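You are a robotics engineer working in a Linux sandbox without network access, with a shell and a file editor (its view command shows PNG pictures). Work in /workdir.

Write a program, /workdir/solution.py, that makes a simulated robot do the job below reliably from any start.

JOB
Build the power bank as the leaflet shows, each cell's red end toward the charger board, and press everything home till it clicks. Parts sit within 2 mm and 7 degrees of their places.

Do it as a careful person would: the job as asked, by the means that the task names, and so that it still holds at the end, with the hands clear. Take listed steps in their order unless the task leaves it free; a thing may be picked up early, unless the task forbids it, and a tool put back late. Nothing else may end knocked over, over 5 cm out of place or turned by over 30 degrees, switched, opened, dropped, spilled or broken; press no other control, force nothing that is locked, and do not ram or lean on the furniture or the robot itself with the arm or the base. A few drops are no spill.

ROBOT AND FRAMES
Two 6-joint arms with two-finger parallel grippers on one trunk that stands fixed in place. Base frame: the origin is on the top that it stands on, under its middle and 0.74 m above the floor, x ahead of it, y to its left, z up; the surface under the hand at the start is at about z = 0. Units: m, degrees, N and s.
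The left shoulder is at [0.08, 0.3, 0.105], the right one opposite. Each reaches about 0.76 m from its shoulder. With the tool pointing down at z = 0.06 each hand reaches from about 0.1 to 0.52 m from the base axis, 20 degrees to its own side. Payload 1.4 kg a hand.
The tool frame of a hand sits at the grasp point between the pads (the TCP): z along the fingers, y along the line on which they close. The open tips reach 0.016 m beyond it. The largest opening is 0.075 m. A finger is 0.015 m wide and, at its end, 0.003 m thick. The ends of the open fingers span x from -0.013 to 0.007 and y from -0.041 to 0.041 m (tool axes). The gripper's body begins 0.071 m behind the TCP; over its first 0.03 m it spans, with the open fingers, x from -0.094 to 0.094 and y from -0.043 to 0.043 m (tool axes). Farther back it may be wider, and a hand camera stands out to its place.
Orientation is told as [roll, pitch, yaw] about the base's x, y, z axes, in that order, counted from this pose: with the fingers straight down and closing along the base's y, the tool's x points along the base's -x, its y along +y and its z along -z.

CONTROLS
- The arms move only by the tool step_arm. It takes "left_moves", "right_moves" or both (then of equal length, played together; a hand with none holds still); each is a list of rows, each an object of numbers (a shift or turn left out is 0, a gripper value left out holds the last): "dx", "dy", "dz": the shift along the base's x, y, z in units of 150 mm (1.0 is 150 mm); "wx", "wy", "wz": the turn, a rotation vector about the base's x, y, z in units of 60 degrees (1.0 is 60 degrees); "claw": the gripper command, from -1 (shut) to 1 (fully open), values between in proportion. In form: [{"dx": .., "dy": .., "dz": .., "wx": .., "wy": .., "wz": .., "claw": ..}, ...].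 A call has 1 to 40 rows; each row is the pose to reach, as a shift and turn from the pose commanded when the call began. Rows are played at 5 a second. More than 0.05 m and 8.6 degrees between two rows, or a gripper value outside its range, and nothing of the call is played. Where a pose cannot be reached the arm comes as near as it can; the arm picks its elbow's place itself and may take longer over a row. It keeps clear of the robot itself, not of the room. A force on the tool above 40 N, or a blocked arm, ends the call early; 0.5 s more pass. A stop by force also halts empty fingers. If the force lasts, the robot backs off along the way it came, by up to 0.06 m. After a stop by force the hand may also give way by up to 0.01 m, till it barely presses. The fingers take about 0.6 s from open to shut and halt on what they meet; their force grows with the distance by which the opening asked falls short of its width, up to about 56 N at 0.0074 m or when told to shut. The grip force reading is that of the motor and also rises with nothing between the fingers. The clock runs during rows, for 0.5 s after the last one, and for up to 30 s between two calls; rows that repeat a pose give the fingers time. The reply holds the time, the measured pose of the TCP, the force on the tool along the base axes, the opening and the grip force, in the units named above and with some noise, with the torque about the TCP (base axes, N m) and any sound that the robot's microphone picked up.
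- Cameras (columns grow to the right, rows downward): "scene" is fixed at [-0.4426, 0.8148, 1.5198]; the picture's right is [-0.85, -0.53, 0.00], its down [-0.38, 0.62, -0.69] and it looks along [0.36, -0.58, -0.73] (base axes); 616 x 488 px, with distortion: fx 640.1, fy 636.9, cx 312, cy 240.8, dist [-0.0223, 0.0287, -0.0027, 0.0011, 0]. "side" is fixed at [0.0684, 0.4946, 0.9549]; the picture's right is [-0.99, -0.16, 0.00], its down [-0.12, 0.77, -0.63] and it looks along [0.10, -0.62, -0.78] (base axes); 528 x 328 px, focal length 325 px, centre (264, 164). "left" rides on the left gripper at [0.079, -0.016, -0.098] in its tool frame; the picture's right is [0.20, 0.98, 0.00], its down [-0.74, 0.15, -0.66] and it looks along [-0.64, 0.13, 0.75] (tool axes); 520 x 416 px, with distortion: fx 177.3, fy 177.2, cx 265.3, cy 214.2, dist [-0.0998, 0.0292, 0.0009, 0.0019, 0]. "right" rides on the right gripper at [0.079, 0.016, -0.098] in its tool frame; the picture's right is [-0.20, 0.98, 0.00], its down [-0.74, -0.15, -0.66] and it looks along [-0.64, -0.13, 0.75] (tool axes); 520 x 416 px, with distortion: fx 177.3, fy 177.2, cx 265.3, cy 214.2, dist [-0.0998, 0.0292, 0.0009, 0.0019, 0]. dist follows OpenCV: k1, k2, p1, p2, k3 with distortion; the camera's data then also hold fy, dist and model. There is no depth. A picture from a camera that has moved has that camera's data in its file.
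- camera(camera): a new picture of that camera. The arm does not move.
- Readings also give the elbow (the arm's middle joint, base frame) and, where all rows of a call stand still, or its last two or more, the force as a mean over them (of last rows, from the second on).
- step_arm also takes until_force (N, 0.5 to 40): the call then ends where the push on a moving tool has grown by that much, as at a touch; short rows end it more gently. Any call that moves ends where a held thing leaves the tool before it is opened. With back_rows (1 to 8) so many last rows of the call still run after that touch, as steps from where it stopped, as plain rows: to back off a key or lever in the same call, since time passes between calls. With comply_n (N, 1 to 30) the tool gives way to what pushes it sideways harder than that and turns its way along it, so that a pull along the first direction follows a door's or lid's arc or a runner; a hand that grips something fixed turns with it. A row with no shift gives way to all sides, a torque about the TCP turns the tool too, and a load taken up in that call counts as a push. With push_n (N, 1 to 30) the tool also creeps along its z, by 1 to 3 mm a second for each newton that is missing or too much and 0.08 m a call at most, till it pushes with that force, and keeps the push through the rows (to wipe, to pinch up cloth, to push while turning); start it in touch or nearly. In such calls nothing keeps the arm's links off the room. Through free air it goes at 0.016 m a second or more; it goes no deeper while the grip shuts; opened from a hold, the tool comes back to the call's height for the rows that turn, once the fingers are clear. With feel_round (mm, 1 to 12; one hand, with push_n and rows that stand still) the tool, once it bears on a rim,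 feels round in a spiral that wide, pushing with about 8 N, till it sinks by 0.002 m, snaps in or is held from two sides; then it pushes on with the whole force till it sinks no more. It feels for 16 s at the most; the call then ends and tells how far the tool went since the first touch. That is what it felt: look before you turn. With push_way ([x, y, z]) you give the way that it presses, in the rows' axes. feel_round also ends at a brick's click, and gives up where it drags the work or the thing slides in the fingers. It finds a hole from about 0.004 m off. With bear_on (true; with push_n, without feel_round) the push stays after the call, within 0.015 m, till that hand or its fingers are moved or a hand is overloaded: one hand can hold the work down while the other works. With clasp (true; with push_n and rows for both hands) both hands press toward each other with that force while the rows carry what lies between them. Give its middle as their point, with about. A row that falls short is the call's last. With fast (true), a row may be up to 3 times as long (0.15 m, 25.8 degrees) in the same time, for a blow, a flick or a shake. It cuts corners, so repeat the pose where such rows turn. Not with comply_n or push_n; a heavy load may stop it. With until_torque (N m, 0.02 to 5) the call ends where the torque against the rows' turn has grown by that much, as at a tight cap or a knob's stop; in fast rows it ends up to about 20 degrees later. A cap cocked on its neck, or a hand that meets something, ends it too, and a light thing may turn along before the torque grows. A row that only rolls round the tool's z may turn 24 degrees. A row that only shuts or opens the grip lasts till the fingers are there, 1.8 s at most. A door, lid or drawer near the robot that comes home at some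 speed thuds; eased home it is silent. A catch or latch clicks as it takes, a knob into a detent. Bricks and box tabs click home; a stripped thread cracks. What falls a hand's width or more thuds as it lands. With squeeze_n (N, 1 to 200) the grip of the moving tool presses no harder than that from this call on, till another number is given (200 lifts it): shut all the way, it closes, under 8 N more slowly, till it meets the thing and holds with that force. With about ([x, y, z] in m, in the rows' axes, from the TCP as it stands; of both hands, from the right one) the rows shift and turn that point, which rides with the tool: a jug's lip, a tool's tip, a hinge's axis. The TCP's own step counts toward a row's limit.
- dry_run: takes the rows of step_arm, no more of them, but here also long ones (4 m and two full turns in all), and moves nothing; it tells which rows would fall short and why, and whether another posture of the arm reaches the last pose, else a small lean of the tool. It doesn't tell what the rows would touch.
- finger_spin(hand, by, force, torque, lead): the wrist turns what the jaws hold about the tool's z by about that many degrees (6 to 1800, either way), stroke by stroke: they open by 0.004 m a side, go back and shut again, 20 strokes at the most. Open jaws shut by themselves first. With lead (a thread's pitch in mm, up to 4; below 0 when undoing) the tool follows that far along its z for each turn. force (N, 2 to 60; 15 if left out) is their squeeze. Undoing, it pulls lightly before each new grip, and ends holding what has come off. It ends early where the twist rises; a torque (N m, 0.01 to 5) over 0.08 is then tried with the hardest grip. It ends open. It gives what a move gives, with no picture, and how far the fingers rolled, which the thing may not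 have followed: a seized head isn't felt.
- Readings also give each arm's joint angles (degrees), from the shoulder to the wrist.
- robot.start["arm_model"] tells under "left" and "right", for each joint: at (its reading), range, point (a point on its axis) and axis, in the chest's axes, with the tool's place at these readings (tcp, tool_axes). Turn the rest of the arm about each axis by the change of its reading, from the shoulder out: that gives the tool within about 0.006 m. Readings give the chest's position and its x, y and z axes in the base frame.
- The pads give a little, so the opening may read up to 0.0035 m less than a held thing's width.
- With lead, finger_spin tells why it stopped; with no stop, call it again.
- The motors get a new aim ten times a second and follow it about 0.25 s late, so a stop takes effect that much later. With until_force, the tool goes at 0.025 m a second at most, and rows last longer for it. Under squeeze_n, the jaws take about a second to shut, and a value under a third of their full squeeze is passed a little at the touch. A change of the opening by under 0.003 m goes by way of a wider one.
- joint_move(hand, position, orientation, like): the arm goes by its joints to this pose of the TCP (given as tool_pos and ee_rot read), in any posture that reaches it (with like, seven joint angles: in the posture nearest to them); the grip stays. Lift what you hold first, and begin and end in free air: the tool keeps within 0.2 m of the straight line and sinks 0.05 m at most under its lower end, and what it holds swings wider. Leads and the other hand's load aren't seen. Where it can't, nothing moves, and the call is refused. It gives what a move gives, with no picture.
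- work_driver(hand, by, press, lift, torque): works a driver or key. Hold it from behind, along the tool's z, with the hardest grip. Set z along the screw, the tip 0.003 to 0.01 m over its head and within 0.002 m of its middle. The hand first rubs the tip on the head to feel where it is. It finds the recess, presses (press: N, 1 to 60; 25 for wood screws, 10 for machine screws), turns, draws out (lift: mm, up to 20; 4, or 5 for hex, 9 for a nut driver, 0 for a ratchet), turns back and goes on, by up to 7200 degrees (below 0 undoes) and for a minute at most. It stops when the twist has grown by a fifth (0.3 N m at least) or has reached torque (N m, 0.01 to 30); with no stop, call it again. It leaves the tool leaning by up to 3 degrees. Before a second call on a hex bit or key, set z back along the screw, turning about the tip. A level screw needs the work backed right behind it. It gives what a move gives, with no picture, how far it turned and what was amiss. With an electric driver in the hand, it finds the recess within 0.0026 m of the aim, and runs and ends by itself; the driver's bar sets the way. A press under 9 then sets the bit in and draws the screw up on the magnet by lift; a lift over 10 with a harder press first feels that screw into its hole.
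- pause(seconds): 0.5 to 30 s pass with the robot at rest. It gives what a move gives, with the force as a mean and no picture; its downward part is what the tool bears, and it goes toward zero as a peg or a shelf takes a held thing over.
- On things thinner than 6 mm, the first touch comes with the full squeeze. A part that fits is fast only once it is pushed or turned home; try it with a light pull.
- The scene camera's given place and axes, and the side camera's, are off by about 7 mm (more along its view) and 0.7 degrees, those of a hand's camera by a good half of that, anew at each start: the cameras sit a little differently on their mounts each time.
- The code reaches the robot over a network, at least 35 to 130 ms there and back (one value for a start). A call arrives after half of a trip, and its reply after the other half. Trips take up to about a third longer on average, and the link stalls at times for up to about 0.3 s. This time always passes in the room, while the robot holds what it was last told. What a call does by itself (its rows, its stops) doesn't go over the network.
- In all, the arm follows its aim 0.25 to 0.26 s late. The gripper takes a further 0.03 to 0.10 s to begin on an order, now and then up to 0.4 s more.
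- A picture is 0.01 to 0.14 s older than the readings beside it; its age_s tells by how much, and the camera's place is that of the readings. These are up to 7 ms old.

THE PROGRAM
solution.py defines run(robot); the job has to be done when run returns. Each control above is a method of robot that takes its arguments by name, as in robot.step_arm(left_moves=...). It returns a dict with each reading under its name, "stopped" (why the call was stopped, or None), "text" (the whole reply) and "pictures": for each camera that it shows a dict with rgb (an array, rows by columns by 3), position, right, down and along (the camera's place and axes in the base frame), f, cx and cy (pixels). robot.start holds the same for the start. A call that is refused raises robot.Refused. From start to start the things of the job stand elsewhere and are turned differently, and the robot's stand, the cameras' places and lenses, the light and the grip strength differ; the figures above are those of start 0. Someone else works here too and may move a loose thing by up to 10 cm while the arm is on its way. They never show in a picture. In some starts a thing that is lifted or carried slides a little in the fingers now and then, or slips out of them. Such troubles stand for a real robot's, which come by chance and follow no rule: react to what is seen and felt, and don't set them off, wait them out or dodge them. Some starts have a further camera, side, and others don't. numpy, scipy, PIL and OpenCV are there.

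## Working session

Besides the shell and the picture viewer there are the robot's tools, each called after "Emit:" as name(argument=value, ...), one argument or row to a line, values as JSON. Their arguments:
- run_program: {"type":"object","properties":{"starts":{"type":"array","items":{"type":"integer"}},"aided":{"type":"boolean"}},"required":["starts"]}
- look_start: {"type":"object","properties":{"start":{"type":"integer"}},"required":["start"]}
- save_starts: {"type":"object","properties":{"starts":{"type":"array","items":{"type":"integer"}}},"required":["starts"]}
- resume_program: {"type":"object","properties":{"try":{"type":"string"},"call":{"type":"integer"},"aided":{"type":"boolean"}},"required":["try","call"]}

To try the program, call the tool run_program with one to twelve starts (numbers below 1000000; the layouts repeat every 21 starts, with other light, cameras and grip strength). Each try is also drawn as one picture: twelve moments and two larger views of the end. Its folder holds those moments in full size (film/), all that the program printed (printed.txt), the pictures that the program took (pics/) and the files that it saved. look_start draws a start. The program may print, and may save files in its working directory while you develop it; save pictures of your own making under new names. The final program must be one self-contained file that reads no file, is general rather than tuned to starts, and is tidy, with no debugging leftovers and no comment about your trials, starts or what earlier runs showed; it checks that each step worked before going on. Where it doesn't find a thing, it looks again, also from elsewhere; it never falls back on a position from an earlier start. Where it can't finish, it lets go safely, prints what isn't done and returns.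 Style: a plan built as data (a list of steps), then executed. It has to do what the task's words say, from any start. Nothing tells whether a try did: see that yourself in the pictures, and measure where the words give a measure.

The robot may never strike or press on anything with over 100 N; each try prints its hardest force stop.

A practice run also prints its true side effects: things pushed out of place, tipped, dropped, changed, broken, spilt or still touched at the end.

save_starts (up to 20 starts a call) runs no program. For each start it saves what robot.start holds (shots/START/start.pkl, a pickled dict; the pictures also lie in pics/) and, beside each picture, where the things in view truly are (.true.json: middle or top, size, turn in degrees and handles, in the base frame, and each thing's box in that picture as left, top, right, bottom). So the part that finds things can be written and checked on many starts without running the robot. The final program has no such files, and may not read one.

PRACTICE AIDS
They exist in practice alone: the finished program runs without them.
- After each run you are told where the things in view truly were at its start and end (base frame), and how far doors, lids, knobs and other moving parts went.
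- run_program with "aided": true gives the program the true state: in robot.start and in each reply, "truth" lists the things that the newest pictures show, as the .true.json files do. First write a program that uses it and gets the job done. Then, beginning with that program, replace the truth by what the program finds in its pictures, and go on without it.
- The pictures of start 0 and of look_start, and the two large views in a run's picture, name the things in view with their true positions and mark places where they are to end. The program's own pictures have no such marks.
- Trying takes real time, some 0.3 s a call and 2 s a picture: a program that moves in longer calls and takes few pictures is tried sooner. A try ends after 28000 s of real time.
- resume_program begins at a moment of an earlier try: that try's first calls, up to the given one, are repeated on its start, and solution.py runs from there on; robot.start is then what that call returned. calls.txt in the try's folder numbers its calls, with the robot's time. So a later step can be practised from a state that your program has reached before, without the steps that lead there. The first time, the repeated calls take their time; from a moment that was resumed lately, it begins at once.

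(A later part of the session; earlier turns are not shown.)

```bash
cd /workdir; cat src/h_bench.py
```

```text
# ---------------------------------------------------------------- the bench

# Places to look from: bearing and distance from the arm's foot, the hand's yaw and its pitch.
FIRST_LOOKS = [(45, 200, 0, 0), (20, 200, 0, 0), (-5, 200, 0, 0), (-30, 200, 0, 0)]
FURTHER_LOOKS = [(-55, 200, 0, 0), (-80, 190, 20, 0), (-55, 350, 0, -12), (-35, 400, 0, -15), (-5, 370, 0, -12),
                 (25, 390, 0, -15), (50, 330, 0, -10), (65, 200, 0, 0), (30, 170, 0, 22), (-35, 170, 0, 22)]

# The hand's yaw, pitch and roll, and its distance, for the looks at the shell that calibrate the arm.
TOUR = [(0, 0, 0, 60), (45, -20, 0, 70), (95, 0, 0, 60), (55, 15, 0, 80), (10, 0, 20, 70), (0, 22, 0, 70),
        (-10, 0, -20, 70), (-55, 15, 0, 80), (-95, 0, 0, 60), (-45, -20, 0, 70), (0, -25, 0, 80)]

ROUGH = spread(20, 20, 10, 4, 4, 8)
ARM_SLACK = spread(0.6, 0.6, 0.6, 0.3, 0.3, 0.3)
RESTING = spread(4, 4, 1, 0.6, 0.6, 4)
SEATED = spread(1, 1, 1.5, 2, 2, 2)
GRIPPED = spread(0.7, 0.6, 0.8, 0.7, 0.7, 0.9)
STEADY = spread(0.2, 0.6, 0.25, 0.7, 0.4, 0.9)
SLID = spread(0.8, 0.6, 4, 0.7, 1, 0.9)
SWUNG = spread(0, 0, 0, 0, 8, 0)
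TABLE = np.stack(np.meshgrid(np.arange(-60, 540, 5.0), np.arange(-740, 100, 5.0), [0], indexing='ij'), -1)[:, :, 0]


def camera_pose(picture):
    return from_axes(1000 * np.array(picture['position']), picture['right'], picture['down'], picture['along'])


@dataclass(eq=False)
class Part:
    kind: str
    pose: np.ndarray
    worth: float = 0.0
    strayed: bool = False
    tried: list = field(default_factory=list)

    @property
    def body(self):
        return SHAPES[self.kind], self.pose

    @property
    def middle(self):
        return carry(self.pose, SHAPES[self.kind].middle)

    def overlaps(self, other):
        if other.kind == self.kind and length((other.middle - self.middle)[:2]) < 16:
            return True
        return any(SHAPES[a.kind].distance(carry(inverse(a.pose), b.middle)) < 3 for a, b in ((self, other), (other, self)))


@dataclass
class Posture:
    """A way in which a part may lie: poses to search from, their doubt, its odds, and the sights that bore it out."""
    poses: list
    doubt: np.ndarray
    odds: float
    sights: list = field(default_factory=list)

    @property
    def weight(self):
        return self.odds * sum(merit(fit) for _, fit in self.sights)


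def postures(part):
    """The ways in which a part that is roughly known may lie."""
    flat, middle = laid_flat(part.pose), SHAPES[part.kind].middle
    ways = [Posture([nudged(flat, (0, 0, 0, 0, 0, turn)) for turn in (-6, 0, 6)], None, 1)]
    for rest in rests(part.kind, part.strayed):
        if part.strayed or abs(rest[2, 2] - flat[2, 2]) > 0.5:
            ways.append(Posture([frame(part.middle, (0, 0, yaw)) @ rest @ frame(-middle) for yaw in range(0, 360, 15)], None, 0.97))
    if part.strayed:
        steps = [(0, 0, height, *lean, 0) for height in (0, 6) for lean in ((0, 0), (15, 0), (-15, 0), (0, 15), (0, -15))]
        ways.append(Posture([nudged(part.pose, step) for step in steps], ASKEW, 0.9))
    return ways


class Bench:
    """Moves the hand about, and keeps what its camera has shown of the things on the table."""

    def __init__(self, robot, todo):
        self.robot, self.arm, self.todo = robot, Arm(robot), todo
        self.room = Room(self.arm.chain)
        picture = robot.start['pictures']['right']
        self.lens, self.gains = Lens(picture), np.ones(3, np.float32)
        self.mount = self.given = inverse(self.arm.reading @ TIP) @ camera_pose(picture)
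        self.shell = None
        self.loose = []
        self.seated = []
        self.held = self.grip = None
        self.bare = np.zeros(TABLE.shape[:2], bool)

    def assembly(self):
        """The shell and what is seated in it; the seated parts' poses are kept in the shell's frame."""
        return [(SHAPES['shell'], self.shell)] + [(SHAPES[p.kind], self.shell @ p.pose) for p in self.seated]

    def others(self, but=None):
        bodies = [part.body for part in self.loose if part is not but and part.worth > 0.2]
        return bodies if but and but.kind == 'shell' else bodies + self.assembly()

    def load(self, opening=None):
        """The corners of the fingers and of the held part, whose pose is kept in the hand's frame."""
        opening = max(self.arm.opening, opening or 0)
        return load_of(opening, self.held.kind, inverse(self.held.pose)) if self.held else load_of(opening)

    def in_hand(self, view):
        return [(SHAPES[self.held.kind], view.hand @ self.held.pose)] if self.held else []

    def way(self, pose, opening=None):
        """Joint angles that lead to the pose over the top of everything on the table."""
        chain, start, load = self.arm.chain, self.arm.goal, self.load(opening)
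        up = chain.solve(drawn_back(chain.pose(start), load, CRUISE), start)
        over, goal = chain.solve(drawn_back(pose, load, CRUISE)), chain.solve(pose)
        if over is None or goal is None:
            raise Unreachable('a pose is out of reach')
        up = start if up is None else up
        rise, sink = (self.room.leg(a, b) if np.abs(a - b).max() > 0.3 else [] for a, b in ((start, up), (over, goal)))
        for route in self.room.routes(up, over, load):
            if self.arm.allows(rise + route + sink, opening):
                return rise + route + sink
        raise Unreachable('there is no clear way')

    def can_reach(self, *poses, opening=None):
        try:
            return all(self.way(pose, opening) is not None for pose in poses)
        except Unreachable:
            return False

    def travel(self, pose, opening=None):
        self.arm.play(self.way(pose, opening), opening)

    def look(self):
        reply = self.robot.camera(camera='right')
        self.arm.listen(reply)
        picture = reply['pictures']['right']
        joints = self.arm.told.solve(camera_pose(picture) @ inverse(self.given), self.arm.joints)
        return View(picture['rgb'] * self.gains, self.lens, joints, self.arm.chain.pose(joints), self.mount, self.arm.opening)

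    def looks_from(self, poses, openings=(None,)):
        """The views from those of the poses that the arm can take."""
        for pose, opening in zip(poses, itertools.cycle(openings)):
            if self.room.strain(pose, self.load(opening)) < np.inf:
                with contextlib.suppress(Unreachable):
                    self.travel(pose, opening)
                    yield self.look()

    def outlooks(self, places):
        return [frame(self.arm.chain.foot + distance * direction(bearing) + (0, 0, 110), (0, 0, bearing + yaw)) @
                frame(turn=(0, pitch, 0)) @ DOWN for bearing, distance, yaw, pitch in places]

    def tour(self):
        bearing = heading(self.shell[:3, 3] - self.arm.chain.foot)
        poses = [frame(self.shell[:3, 3] + (0, 0, 24), (0, 0, bearing + yaw)) @ frame(turn=(roll, pitch, 0)) @ DOWN @
                 frame((ahead, 0, -distance)) for ahead in (-30, -85, 25) for yaw, pitch, roll, distance in TOUR]
        return [drawn_back(pose, load_of(75), CRUISE + 25) for pose in poses]

    def get_bearings(self):
        """Finds the camera's true place on the hand, the arm's errors, the room and the parts."""
        views = list(self.looks_from(self.outlooks(FIRST_LOOKS), (75, 15)))
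        grey = np.mean([view.rgb[375:410, 260:330].mean((0, 1)) for view in views], 0)
        self.gains = self.gains * (grey.mean() / grey)
        for view in views:
            view.rgb *= grey.mean() / grey
        self.fit_mount(views)
        further = self.looks_from(self.outlooks(FURTHER_LOOKS))
        while not self.calibrate(views):
            views.append(next(further, None))
            if views[-1] is None:
                raise Trouble('the shell is nowhere to be seen')
        for _ in range(4):
            tour = list(itertools.islice(self.looks_from(self.tour(), (75, 15)), len(TOUR)))
            self.fit_mount(views + tour)
            agreeing = self.calibrate(tour + views)
            views = tour + views[:12]
            self.room.measure(views)
            if agreeing >= 10:
                break
            views = list(self.looks_from(self.outlooks(FIRST_LOOKS), (75, 15)))
            self.calibrate(views)
        else:
            raise Trouble('the views of the shell do not agree')
        further = list(self.looks_from(self.outlooks(FURTHER_LOOKS), (15,)))
        self.room.measure(views + further)
        for view in views + further:
            self.notice(view, 600 * (view in views[-4:] + further))

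    def fit_mount(self, views):
        self.mount = find_mount(views, self.given)
        for view in views:
            view.mount = self.mount

    def calibrate(self, views):
        """Fits the arm's errors and the shell's pose to the views; tells how many of them agree."""
        sights = [(view, fit) for view in views
                  for fit in sightings(view, 'shell', lambda spot: spot[0] < 450 and spot[1] < 0, ROUGH, 6)
                  if fit.support > 0.75 and fit.seen > 0.5]
        if not sights:
            return 0
        self.shell, misfits = self.arm.chain.calibrate(sights)
        for view in views:
            view.hand = self.arm.chain.pose(view.joints)
        return (misfits < 4).sum() if np.mean(misfits < 4) > 0.7 else 1

    def in_shell(self, spot):
        return (np.abs(carry(inverse(self.shell), spot)[:2]) < (89, 34)).all()

    def on_table(self, spot):
        """Whether a part of the kit can lie at this spot."""
        ahead, aside = carry(inverse(self.room.stand), spot)[:2]
        free = np.abs(self.room.leaflets - aside).min(initial=99) > 10
        return -750 < carry(inverse(self.room.wall), spot)[0] < 0 and ahead < 35 * free and spot[0] > 0

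    def notice(self, view, within=600, strayed=None):
        """Takes note of the bare table and the loose parts near the hand; the strayed kind may also be in the shell."""
        def wanted(spot):
            return length((spot - view.hand[:3, 3])[:2]) < within and self.on_table(spot) and (kind == strayed or not self.in_shell(spot))

        self.bare |= view.shows('table', TABLE.reshape(-1, 3)).reshape(self.bare.shape) == 1
        for kind in dict.fromkeys(step.kind for step in self.todo):
            seats = [Part(kind, self.shell @ part.pose).middle for part in self.seated if part.kind == kind]
            for fit in sightings(view, kind, wanted, strayed=kind == strayed, others=self.assembly() * (kind == strayed)):
                part = Part(kind, fit.pose, merit(fit) ** 4 * 200 / length(fit.pose[:3, 3] - view.camera[:3, 3]))
                part.strayed = self.in_shell(part.middle) or kind == strayed and 'strip' in kind
                if all(length(part.middle - seat) > 12 for seat in seats):
                    self.note(part)

    def note(self, part):
        """Adds the part to the loose ones, unless one that was seen better lies in its place."""
        rivals = [old for old in self.loose if old.overlaps(part)]
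        if all(part.worth > old.worth * (0.7 if old.kind == part.kind else 1) for old in rivals):
            self.loose = [old for old in self.loose if old not in rivals] + [part]

    def find(self, kind):
        """A loose part of that kind: one that has strayed, else the likeliest. Looks round if none is known."""
        views = self.looks_from(self.outlooks(FIRST_LOOKS + FURTHER_LOOKS), (15,))
        while not (known := [part for part in self.loose if part.kind == kind]):
            view = next(views, None)
            if view is None:
                raise Trouble(f'no {kind} is to be seen')
            self.notice(view, strayed=kind)
        return max(known, key=lambda part: (part.strayed, part.worth))

    def vantages(self, part, eyes):
        """Poses of the hand from which the camera shows the part whole, and otherwise than from these eyes."""
        load, now, options = load_of(75), self.arm.pose, []
        bearing = heading(part.middle - self.arm.chain.foot)
        for yaw, pitch, x, y in itertools.product(range(-90, 91, 30), (0, -20, 20), (-30, 15, 55, 95), (-105, -50, 16, 80, 135)):
            pose = frame(part.middle, (0, 0, bearing + yaw)) @ frame(turn=(0, pitch, 0)) @ DOWN @ frame((-x, -y, -30))
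            pose = drawn_back(pose, load, CRUISE + 8)
            ray = part.middle - carry(pose, self.mount[:3, 3])
            apart = min((angle_between(part.middle - eye, ray) for eye in eyes), default=90)
            edgewise = max(0, 0.57 - abs(unit(ray) @ part.pose[:3, 0])) * ('strip' in part.kind)
            options.append((max(0, 40 - apart) / 4 + length(ray) / 25 + 25 * edgewise + abs(pitch) / 20 +
                            abs(wrapped(heading(pose[:3, 0]) - heading(now[:3, 0]))) / 60, pose))

        def rated(cost, pose):
            view, corners = View(None, self.lens, None, pose, self.mount, 75), carry(part.pose, SHAPES[part.kind].corners)
            if view.in_sight(corners).mean() < 0.6:
                return np.inf, pose
            return cost + 12 * (1 - view.in_sight(corners, self.assembly()).mean()) + self.room.strain(pose, load), pose

        options = itertools.starmap(rated, sorted(options, key=first))
        return [pose for _, pose in sorted(itertools.islice(filter(lambda o: o[0] < np.inf, options), 16), key=first)]

    def locate(self, part):
        """Looks at a loose part from two sides; returns its fit, or forgets the part if it is not there."""
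        views, ways, shown = [], postures(part), 0
        while shown < 2 and len(views) < 3 + 2 * shown:
            eyes = [view.camera[:3, 3] for view in views]
            if not (view := next(self.looks_from(self.vantages(part, eyes), (75,)), None)):
                break
            views.append(view)
            for way in ways:
                if fit := best_fit(view, part.kind, way.poses, 8 if way.sights else 12, way.doubt, self.assembly()):
                    way.poses = [nudged(fit.pose, (0, 0, 0, 0, 0, turn)) for turn in (-3, 0, 3)]
                    way.sights.append((view, fit))
            likeliest = max(ways, key=lambda way: way.weight)
            if shown := len(likeliest.sights):
                part.pose, part.worth = likeliest.sights[-1][1].pose, 9
        if not shown:
            self.loose.remove(part)
            for view in views:
                self.notice(view, strayed=part.kind if part.strayed else None)
            return None
        _, fit = max((self.fused(part.kind, way, views) for way in ways if way.sights), key=first)
        if part.kind == 'cap' and abs(fit.pose[2, 2]) < 0.5:
            other = fit.pose @ frame((0, 0, 15), (180, 0, 0))
            fit.pose = max(fit.pose, other, key=lambda pose: sum(seam_tell(view, pose) for view in views))
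        part.pose = fit.pose
        self.notice(views[-1], 150)
        return fit

    def fused(self, kind, way, views):
        """How well all the views bear a posture out, and the fit that its sights give together."""
        fit = functools.reduce(blended, [view.loosened(fit, ARM_SLACK) for view, fit in way.sights])
        if way.doubt is None and not self.in_shell(fit.pose[:3, 3]):
            fit = on_its_level(kind, fit, np.mean([table_round(view, kind, seen.pose) for view, seen in way.sights]))
        return way.odds * sum(view.fit(LOOKS[kind], fit.pose, ARM_SLACK, self.assembly(), reach=2).support for view in views), fit

    def sight_shell(self, view):
        """Updates the shell's pose from the view; tells whether it shows the shell."""
        others = self.assembly()[1:] + self.in_hand(view)
        level = levelled(self.shell, self.shell[2, 3])
        fit = view.fit(SHAPES['shell'], level, RESTING, others, self.shell)
        for turns, span in (((-3, 0, 3), 8), (range(-12, 13, 3), 25)):
            if fit.support < 0.88:
                found = best_fit(view, 'shell', [level @ frame(turn=(0, 0, turn)) for turn in turns], span, RESTING, others)
                fit = max(filter(None, (fit, found)), key=merit)
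        shown = fit.seen > 0.17 and fit.support > (0.68 if length(offset(fit.pose, self.shell)) < 3 else 0.8)
        if shown:
            self.shell = fit.pose
        return shown

    def find_shell(self):
        """Looks for the shell round where it was, and then all over the table."""
        hint, = HINTS['shell']
        for view in self.looks_from(self.tour()[::5] + self.outlooks(FIRST_LOOKS + FURTHER_LOOKS)):
            old = self.shell
            guesses = [frame((*middle[:2], 0), (0, 0, angle + 180 * (abs(wrapped(angle - heading(old[:3, 0]))) > 90)))
                       for middle, long, short, angle in view.patches(hint.colour, hint.anchor[2])
                       if hint.long[0] < long < hint.long[1] and hint.short[0] < short < hint.short[1]]
            for self.shell in [old] + guesses:
                if self.sight_shell(view):
                    return
            self.shell = old
        raise Trouble('the shell is nowhere to be seen')

    def sight_held(self, view, doubt, others=()):
        """Updates the held part's pose in the hand from the view; tells whether it shows the part.

        The pads keep the part square between them: it can only have slid along them or, if it is long, swung.
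        """
        held, shape = self.held, SHAPES[self.held.kind]
        pose = view.hand @ held.pose
        axes = np.kron(np.eye(2), view.hand[:3, :3])
        axes[:3, 3:] = np.radians(np.cross(axes[3:, 3:].T, pose[:3, 3] - view.hand[:3, 3])).T
        fit = view.fit(shape, pose, axes @ doubt @ axes.T, others)
        moved = abs(offset(inverse(view.hand) @ fit.pose, held.pose)[2]) > 1.3
        margin = 0.3 if 'strip' in held.kind else -0.01 if moved else 0.12
        if fit.support + margin < 0.97 or margin < 0:
            long = np.ptp(carry(held.pose, shape.corners)[:, 0]) > 40
            starts = [raised(view.hand @ frame(turn=(0, swing, 0)) @ held.pose, -drop)
                      for swing in (range(-24, 25, 6) if long else (0,)) for drop in range(-4, 11, 2)]
            wide = axes @ (SLID + long * SWUNG) @ axes.T
            slipped = max((view.fit(shape, pose, wide, others, start, 3)
                           for start in view.search(shape, starts, 0.5, others)), key=merit, default=fit)
            if slipped.support > fit.support + margin:
                fit = slipped
        if fit.support > 0.45:
            held.pose = nudged(held.pose, offset(inverse(view.hand) @ fit.pose, held.pose) * (1, 0, 1, 0, 1, 0))
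        return fit.support > 0.45
```

```bash
cd /workdir; cat src/i_work.py
```

```text
# ---------------------------------------------------------------- the work

SQUEEZE = 15
RESTAGING = 16


@dataclass
class Step:
    """A part to put in.

    place: its seat in the shell's frame.
    stages: the poses, counted from the seat, through which it goes in; the first is clear of everything.
    presses: the points of it to press on, each with these forces (N) in turn.
    clicks: whether it clicks when it is home.
    peeps: how far aside to hold it for a look at the shell.
    """
    name: str
    kind: str
    place: tuple
    stages: list
    presses: list
    forces: tuple
    clicks: bool = True
    peeps: tuple = (0,)


class Builder(Bench):
    """Fetches the parts, puts them in and presses them home."""

    def __init__(self, robot, todo):
        super().__init__(robot, todo)
        self.placed = False
        self.fumbles = 0

    def seat(self, step):
        return self.shell @ frame(step.place)

    def landings(self, step, hold, grip):
        return landings(self.room, step.kind, hold, grip, [self.seat(step) @ stage for stage in step.stages], self.assembly())

    def turn_for(self, step, hold, grip):
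        """The turn with which a part that is held so can go to its seat, or None."""
        for _, turn in self.landings(step, hold, grip)[:3]:
            if self.can_reach(*(self.seat(step) @ step.stages[k] @ turn @ hold for k in (0, -1))):
                return turn
        return None

    def has_headroom(self, hand):
        """Whether the hand's body is over bare table wherever it comes as low as the holders."""
        balls = carry(hand, HAND_BALLS[:, :3])
        return all(self.bare[length((TABLE - ball)[..., :2]) < 22].all() for ball in balls[balls[:, 2] - HAND_BALLS[:, 3] < 18])

    def options(self, part, step):
        """Picks of the part, the easiest first, each with how often the part has to be laid down on its way."""
        options, costs = [], {}
        for pick in itertools.islice(picks(self.room, part.kind, part.pose, self.others(part)), 32):
            if self.has_headroom(part.pose @ pick.reach):
                key = pick.hold.tobytes()
                if key not in costs:
                    costs[key] = min((cost for cost, _ in self.landings(step, pick.hold, pick.grip)), default=np.inf)
                stops = 0 if costs[key] < np.inf else 1 if rest_for(pick.hold)[2, 2] > 0.5 else 2
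                failures = sum(np.allclose(pick.reach, reach) for reach in part.tried)
                options.append((pick.cost + 3 * failures + (RESTAGING * stops or costs[key]), pick, stops))
        return [option[1:] for option in sorted(options, key=first)]

    def choose(self, step):
        """Finds a part for the step and looks at it closely; returns that part, its fit, and how to pick it."""
        for _ in range(8):
            part = self.find(step.kind)
            if fit := self.locate(part):
                for pick, stops in self.options(part, step)[:12]:
                    if (self.can_reach(part.pose @ pick.reach, opening=pick.opening) and
                            (stops or self.turn_for(step, pick.hold, pick.grip) is not None)):
                        part.tried.append(pick.reach)
                        return part, fit, pick
                part.worth = 0.3
        raise Trouble(f'no {step.kind} was found that can be reached')

    def is_handy(self, shell, limit):
        """Whether the arm's strain stays under the limit at all the seats still to fill, with the shell lying so."""
        return all(any(self.room.strain(seat @ grip.hold(), load_of(grip.width, step.kind, grip.hold())) < limit
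                       for seat in twins(step.kind, shell @ frame(step.place))
                       for grip in GRIPS[step.kind] if grip.fits and not grip.cost) for step in self.todo)

    def choose_shell(self, step):
        """If the shell lies awkwardly and there is a better place for it: the shell, its fit, and how to pick it."""
        if not self.is_handy(self.shell, 2.6):
            self.find_shell()
            shell = Part('shell', self.shell)
            options = itertools.islice(picks(self.room, 'shell', self.shell, self.others(shell)), 12)
            for pick in sorted(options, key=lambda pick: pick.cost):
                if (self.can_reach(self.shell @ pick.reach, opening=75) and
                        self.resting_place(step, shell, pick.hold, pick.grip) is not None):
                    return shell, Fit(self.shell, ARM_SLACK), pick
        return None

    def close_in(self, part, far, pick):
        """Brings the open fingers to just over the part, and sights it from there."""
        def near():
            top = carry(part.pose, SHAPES[part.kind].corners)[:, 2].max()
            return drawn_back(part.pose @ pick.reach, load_of(pick.opening), top + 7)

        self.travel(near() @ frame((0, 0, -12)), pick.opening)
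        for _ in range(3):
            self.arm.settle(near(), within=1.2)
            view = self.look()
            doubt = far.doubt + ARM_SLACK * (1, 1, 0.1, 0, 0, 1)
            close = view.fit(LOOKS[part.kind], far.pose, doubt, self.others(part), reach=3)
            if close.seen > 0.3 and close.support < 0.3:
                raise Trouble(f'the {part.kind} has moved')
            if close.support > 0.68:
                part.pose = close.pose
            if length((inverse(view.hand) @ near())[:2, 3]) < 1.8:
                break

    def gripping(self, grip):
        return max(1.5, grip.width - 4.5) < self.arm.opening

    def pick_up(self, part, pick):
        arm, hand, roomy = self.arm, part.pose @ pick.reach, pick.opening > pick.grip.width + 7
        arm.glide(hand, pace=6, shake=0.6 * roomy)
        if roomy and length(offset(arm.pose, hand)[:3]) > 1.8:
            arm.glide(hand, shake=1)
        if pick.grip.width < 6:
            arm.grip(pick.grip.width + 1.3, SQUEEZE)
        arm.grip(0, SQUEEZE)
        if not self.gripping(pick.grip) or arm.opening > pick.grip.width + 2 + 10 * abs(pick.reach[2, 1]):
            arm.grip(pick.opening)
            raise Trouble(f'the grip on the {part.kind} failed')
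        slip = (inverse(hand) @ arm.pose)[:3, 3] * (1, 0, 1)
        self.loose = [other for other in self.loose if other is not part]
        self.held, self.grip, self.fumbles = Part(part.kind, inverse(pick.hold @ frame(slip))), pick.grip, 0
        arm.glide(raised(hand, 12))

    def bare_poses(self, kind, rest):
        """Poses in which a thing would lie on bare table with room all round, the handiest first."""
        spots = TABLE[::3, ::3]
        shell = SHAPES['shell'].distance(carry(inverse(self.shell), TABLE))
        free = self.bare | (shell < 8) if kind == 'shell' else self.bare & (shell > 0)
        for part in self.loose:
            free &= SHAPES[part.kind].distance(carry(inverse(part.pose), TABLE + (0, 0, part.middle[2]))) > 2
        room = 5 * cv2.distanceTransform(np.pad(free, 1).astype(np.uint8), cv2.DIST_L2, 5)[1:-1, 1:-1]
        turns, costs = [frame(turn=(0, 0, yaw)) @ rest for yaw in range(0, 360, 15)], []
        for turn in turns:
            outline = cv2.convexHull(np.rint(carry(turn, SHAPES[kind].corners)[:, 1::-1] / 5).astype(np.int32) + 20)
            margin = cv2.erode(room, cv2.fillConvexPoly(np.zeros((41, 41), np.uint8), outline, 1))[::3, ::3]
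            out = spots - self.arm.chain.foot
            cost = np.abs(length(out) - 250) / 60 + np.abs(unit(out) @ turn[:3, 0]) / 2
            if kind == 'shell':
                cost += length(spots - self.shell[:3, 3]) / 60 + angle_between(turn[:3, 0], self.shell[:3, 0]) / 90
            costs.append(np.where((margin > 12) & (spots[..., 1] < -20), cost + np.maximum(25 - margin, 0) / 5, np.inf))
        for index in np.argsort(costs, axis=None)[:np.isfinite(costs).sum()]:
            k, i, j = np.unravel_index(index, np.shape(costs))
            yield frame(spots[i, j] + (0, 0, 0.7 - underside(kind, turns[k]))) @ turns[k]

    def resting_place(self, step, thing, hold, grip):
        """A pose on the bare table for a thing that is held so, if possible one that takes the work further; or None."""
        def within_reach(pose):
            hand = pose @ hold
            return (self.room.strain(hand, load) < limit and self.room.strain(drawn_back(hand, load, CRUISE), load) < limit and
                    finger_room(hand, (opening,), self.others(thing)) > 2 and self.has_headroom(hand))

        def helps(pose):
            if thing.kind == 'shell':
                return self.is_handy(pose, 1.8)
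            return any(stops <= (rest[2, 2] < 0.5) for _, stops in self.options(Part(thing.kind, laid_flat(pose)), step)[:1])

        rest, load, opening = rest_for(hold), load_of(grip.width, thing.kind, hold), min(grip.width + 10, 75)
        limit = 4 if tilt(rest @ hold) < 30 else 12
        poses, others = itertools.tee(filter(within_reach, itertools.islice(self.bare_poses(thing.kind, rest), 3000)))
        poses = itertools.chain(filter(helps, itertools.islice(poses, 1000 if thing.kind == 'shell' else 60)), others if self.held else ())
        return next((pose for pose in itertools.islice(poses, 12) if self.can_reach(pose @ hold, opening=opening)), None)

    def put_down(self, step):
        """Lays the held thing on the table."""
        kind = self.held.kind
        for _ in range(5):
            if (pose := self.resting_place(step, self.held, inverse(self.held.pose), self.grip)) is None:
                break
            self.travel(raised(pose @ inverse(self.held.pose), CRUISE))
            view = self.look()
            sure = self.sight_held(view, GRIPPED)
            under = carry(pose, SHAPES[kind].corners) * (1, 1, 0)
            shown = view.shows('table', under[view.in_sight(under, self.in_hand(view))])
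            if not len(shown) or shown.mean() > 0.8:
                hand = pose @ inverse(self.held.pose)
                hand = raised(hand, max(0, 0.5 - finger_room(hand, (self.grip.width,), [], 0)))
                self.arm.glide(hand)
                self.arm.grip(self.grip.width + 10)
                self.leave(laid_flat(pose), not sure)
                return self.withdraw(hand)
            self.bare[length((TABLE - pose[:3, 3])[..., :2]) < 20] = False
        raise Trouble(f'there is no room to lay the {kind} down')

    def leave(self, pose, strayed):
        """Takes note that the thing that was held now lies at about this pose."""
        if self.held.kind == 'shell':
            self.shell = levelled(pose)
        else:
            self.loose.append(Part(self.held.kind, pose, 20, strayed))
        self.held = None

    def withdraw(self, hand):
        self.arm.glide(drawn_back(hand, self.load(), 36))

    def fetch(self, step):
        """Gets a part into the hand so that it can go to its seat; returns its turn there."""
        for _ in range(5):
            if not self.held:
                part, far, pick = self.choose_shell(step) or self.choose(step)
                self.close_in(part, far, pick)
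                self.pick_up(part, pick)
            if self.held.kind == step.kind and (turn := self.turn_for(step, inverse(self.held.pose), self.grip)) is not None:
                return turn
            self.put_down(step)
        raise Trouble(f'the {step.kind} cannot be turned to suit its seat')

    def hand_at(self, step, stage, turn):
        """The hand's pose for a stage of the step, as low as the fingers have room to go."""
        hand = self.seat(step) @ stage @ turn @ inverse(self.held.pose)
        return raised(hand, min(22, drop_height(hand, self.grip, self.assembly())))

    def peep(self, step, turn, aside):
        """Carries the part over the shell, and sights both; returns the shell's pose."""
        for _ in range(3):
            hand = self.hand_at(step, frame((0, aside, 0)) @ step.stages[0], turn)
            self.travel(raised(hand, max(0, CRUISE - 2 - carry(hand, self.load())[:, 2].min())))
            view = self.look()
            if not self.sight_held(view, GRIPPED):
                raise Trouble(f'the {step.kind} is not where it was gripped')
            if self.sight_shell(view):
                return self.shell
            self.find_shell()
        raise Trouble('the shell is not seen from over the seat')

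    def align(self, step, turn):
        """Brings the held part to just over its seat."""
        poses = []
        for aside in step.peeps:
            with contextlib.suppress(Unreachable):
                poses.append(self.peep(step, turn, aside))
        if not poses or length(offset(poses[0], poses[-1])) > 5:
            raise Trouble('the shell has moved')
        self.shell = nudged(poses[0], offset(poses[-1], poses[0]) / 2)
        for _ in range(5):
            self.arm.settle(self.hand_at(step, step.stages[0], turn), within=0.5)
            view = self.look()
            if not self.sight_held(view, STEADY) or not (any(step.peeps) or self.sight_shell(view)):
                raise Trouble(f'the {step.kind} or the shell has moved')
            if length(offset(view.hand, self.hand_at(step, step.stages[0], turn))[:2]) < 0.6:
                break

    def lower(self, hand):
        """Moves the held part on in short stretches, shaking it in; tells whether it got there."""
        start = self.arm.chain.pose(self.arm.goal)
        way = offset(hand, start)
        for share in np.linspace(0, 1, int(length(way[:3]) / 8) + 2)[1:]:
            pose = nudged(start, share * way)
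            for shake in (0.6, 1):
                self.arm.glide(pose, pace=4, shake=shake)
                if self.arm.pose[2, 3] - pose[2, 3] < 3:
                    break
            else:
                return False
        return True

    def kept_in_grip(self):
        """Whether the held part has stayed put between the pads, as far as a picture tells."""
        before = self.held.pose
        self.sight_held(self.look(), STEADY, self.assembly())
        change = offset(self.held.pose, before)
        return length(change[:3]) < 2.5 and length(change[3:]) < 6

    def insert(self, step, turn):
        self.align(step, turn)
        hands = [self.hand_at(step, stage, turn) for stage in step.stages[1:]]
        clicks = self.arm.clicks
        if not (all(map(self.lower, hands)) and self.kept_in_grip()) and self.arm.clicks <= clicks:
            raise Trouble(f'the {step.kind} does not go in')
        self.held, self.placed = None, True
        self.arm.grip(self.grip.width + self.grip.slack)
        self.withdraw(hands[-1])

    def pressing_pose(self, step, point):
        """The shut hand on a point of the seated part; it keeps clear of the rest, and crosses a part that is thin."""
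        def cost(hand):
            thin = np.ptp(carry(inverse(hand) @ self.seat(step), SHAPES[step.kind].corners)[:, 1]) < 6
            return (self.room.strain(hand, load_of(0)) + length(offset(hand, now)[3:]) / 60 + tilt(hand) / 6 +
                    9 * thin + 9 * (finger_room(hand, (0,), self.assembly()) < 0.3))

        now = self.arm.pose
        return min((self.seat(step) @ Grip(point, yaw, 0, -2).hold(pitch)
                    for yaw in range(0, 360, 90) for pitch in either_way((0, 12, 24))), key=cost)

    def press(self, step, point, clicks):
        """Presses on a point of the part with the shut fingertips, harder each time, until it clicks.

        Tells whether the fingertips met the part at the height that it has on its seat.
        """
        arm, hand, load = self.arm, self.pressing_pose(step, point), load_of(0)
        near = drawn_back(hand, load, max(hand[2, 3] + 8, 26))
        if length(offset(near, arm.pose)[3:]) > 30:
            self.travel(drawn_back(hand, load, CRUISE), 0)
        arm.settle(near, 0, within=1)
        arm.glide(hand, pace=4)
        level = True
        for force in step.forces:
            if arm.clicks > clicks or not level:
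                break
            arm.push(hand, force)
            level = -4.5 < arm.pose[2, 3] - hand[2, 3] < 3.5
        arm.play([arm.solve(hand)])
        self.withdraw(hand)
        return level

    def seems_placed(self, step):
        """Whether a picture leaves it likely that the part lies on its seat."""
        view = self.look()
        self.sight_shell(view)
        fit = view.fit(LOOKS[step.kind], self.seat(step), SEATED, self.assembly())
        return fit.support > 0.3 or fit.seen < 0.3

    def fasten(self, step, clicks):
        """Presses the placed part home; tells whether it is there."""
        level = all(self.arm.clicks > clicks or self.seems_placed(step) and self.press(step, point, clicks) for point in step.presses)
        return self.arm.clicks > clicks or level and not step.clicks

    def examine(self, step):
        """Looks at a part that did not go home. Unless it lies well and is worth pressing again, it counts as loose."""
        if step.kind != 'lid':
            self.find_shell()
        part = Part(step.kind, self.seat(step), 20, strayed=True)
        self.loose.append(part)
        self.placed, self.fumbles = False, self.fumbles + 1
        if self.locate(part) and self.fumbles < 3:
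            error = min((offset(twin, self.seat(step)) for twin in twins(step.kind, part.pose)), key=length)
            if length(error[:2]) < 1.8 and error[2] < 3 and length(error[3:]) < 9:
                self.loose.remove(part)
                self.placed = True

    def recover(self):
        """After a mishap: rises clear and finds the arm's aim again; notes a part that is lost, or needs a new grip."""
        arm, hand = self.arm, self.arm.pose
        with contextlib.suppress(Trouble):
            arm.grip(0 if self.held or arm.opening < 1.5 else arm.opening + 3)
        with contextlib.suppress(Trouble):
            arm.settle(drawn_back(hand, self.load(), CRUISE), within=1, tries=4)
        self.fumbles += 1
        if self.held and not self.gripping(self.grip):
            pose = laid_flat(hand @ self.held.pose)
            self.leave(raised(pose, 11 * self.in_shell(pose[:3, 3]) - underside(self.held.kind, pose)), True)
        elif self.held and self.fumbles > 2:
            self.grip = replace(self.grip, fits=False)

    def do(self, step):
        """Carries a step out, trying again after each mishap."""
        self.placed, clicks = False, self.arm.clicks
        for _ in range(12):
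            try:
                if not self.placed:
                    turn = self.fetch(step)
                    clicks = self.arm.clicks
                    self.insert(step, turn)
                if self.fasten(step, clicks):
                    return self.seated.append(Part(step.kind, frame(step.place)))
                self.examine(step)
            except Trouble as trouble:
                print(f'{step.name}: {trouble}')
                self.recover()
        raise Trouble(f'the {step.name} could not be put in')

    def stand_clear(self):
        """Lays down what the hand still holds, and lifts the hand away."""
        if self.held:
            with contextlib.suppress(Trouble):
                self.put_down(self.todo[0])
        with contextlib.suppress(Trouble):
            next(self.looks_from([raised(pose, 30) for pose in self.outlooks(FIRST_LOOKS)]), None)
```

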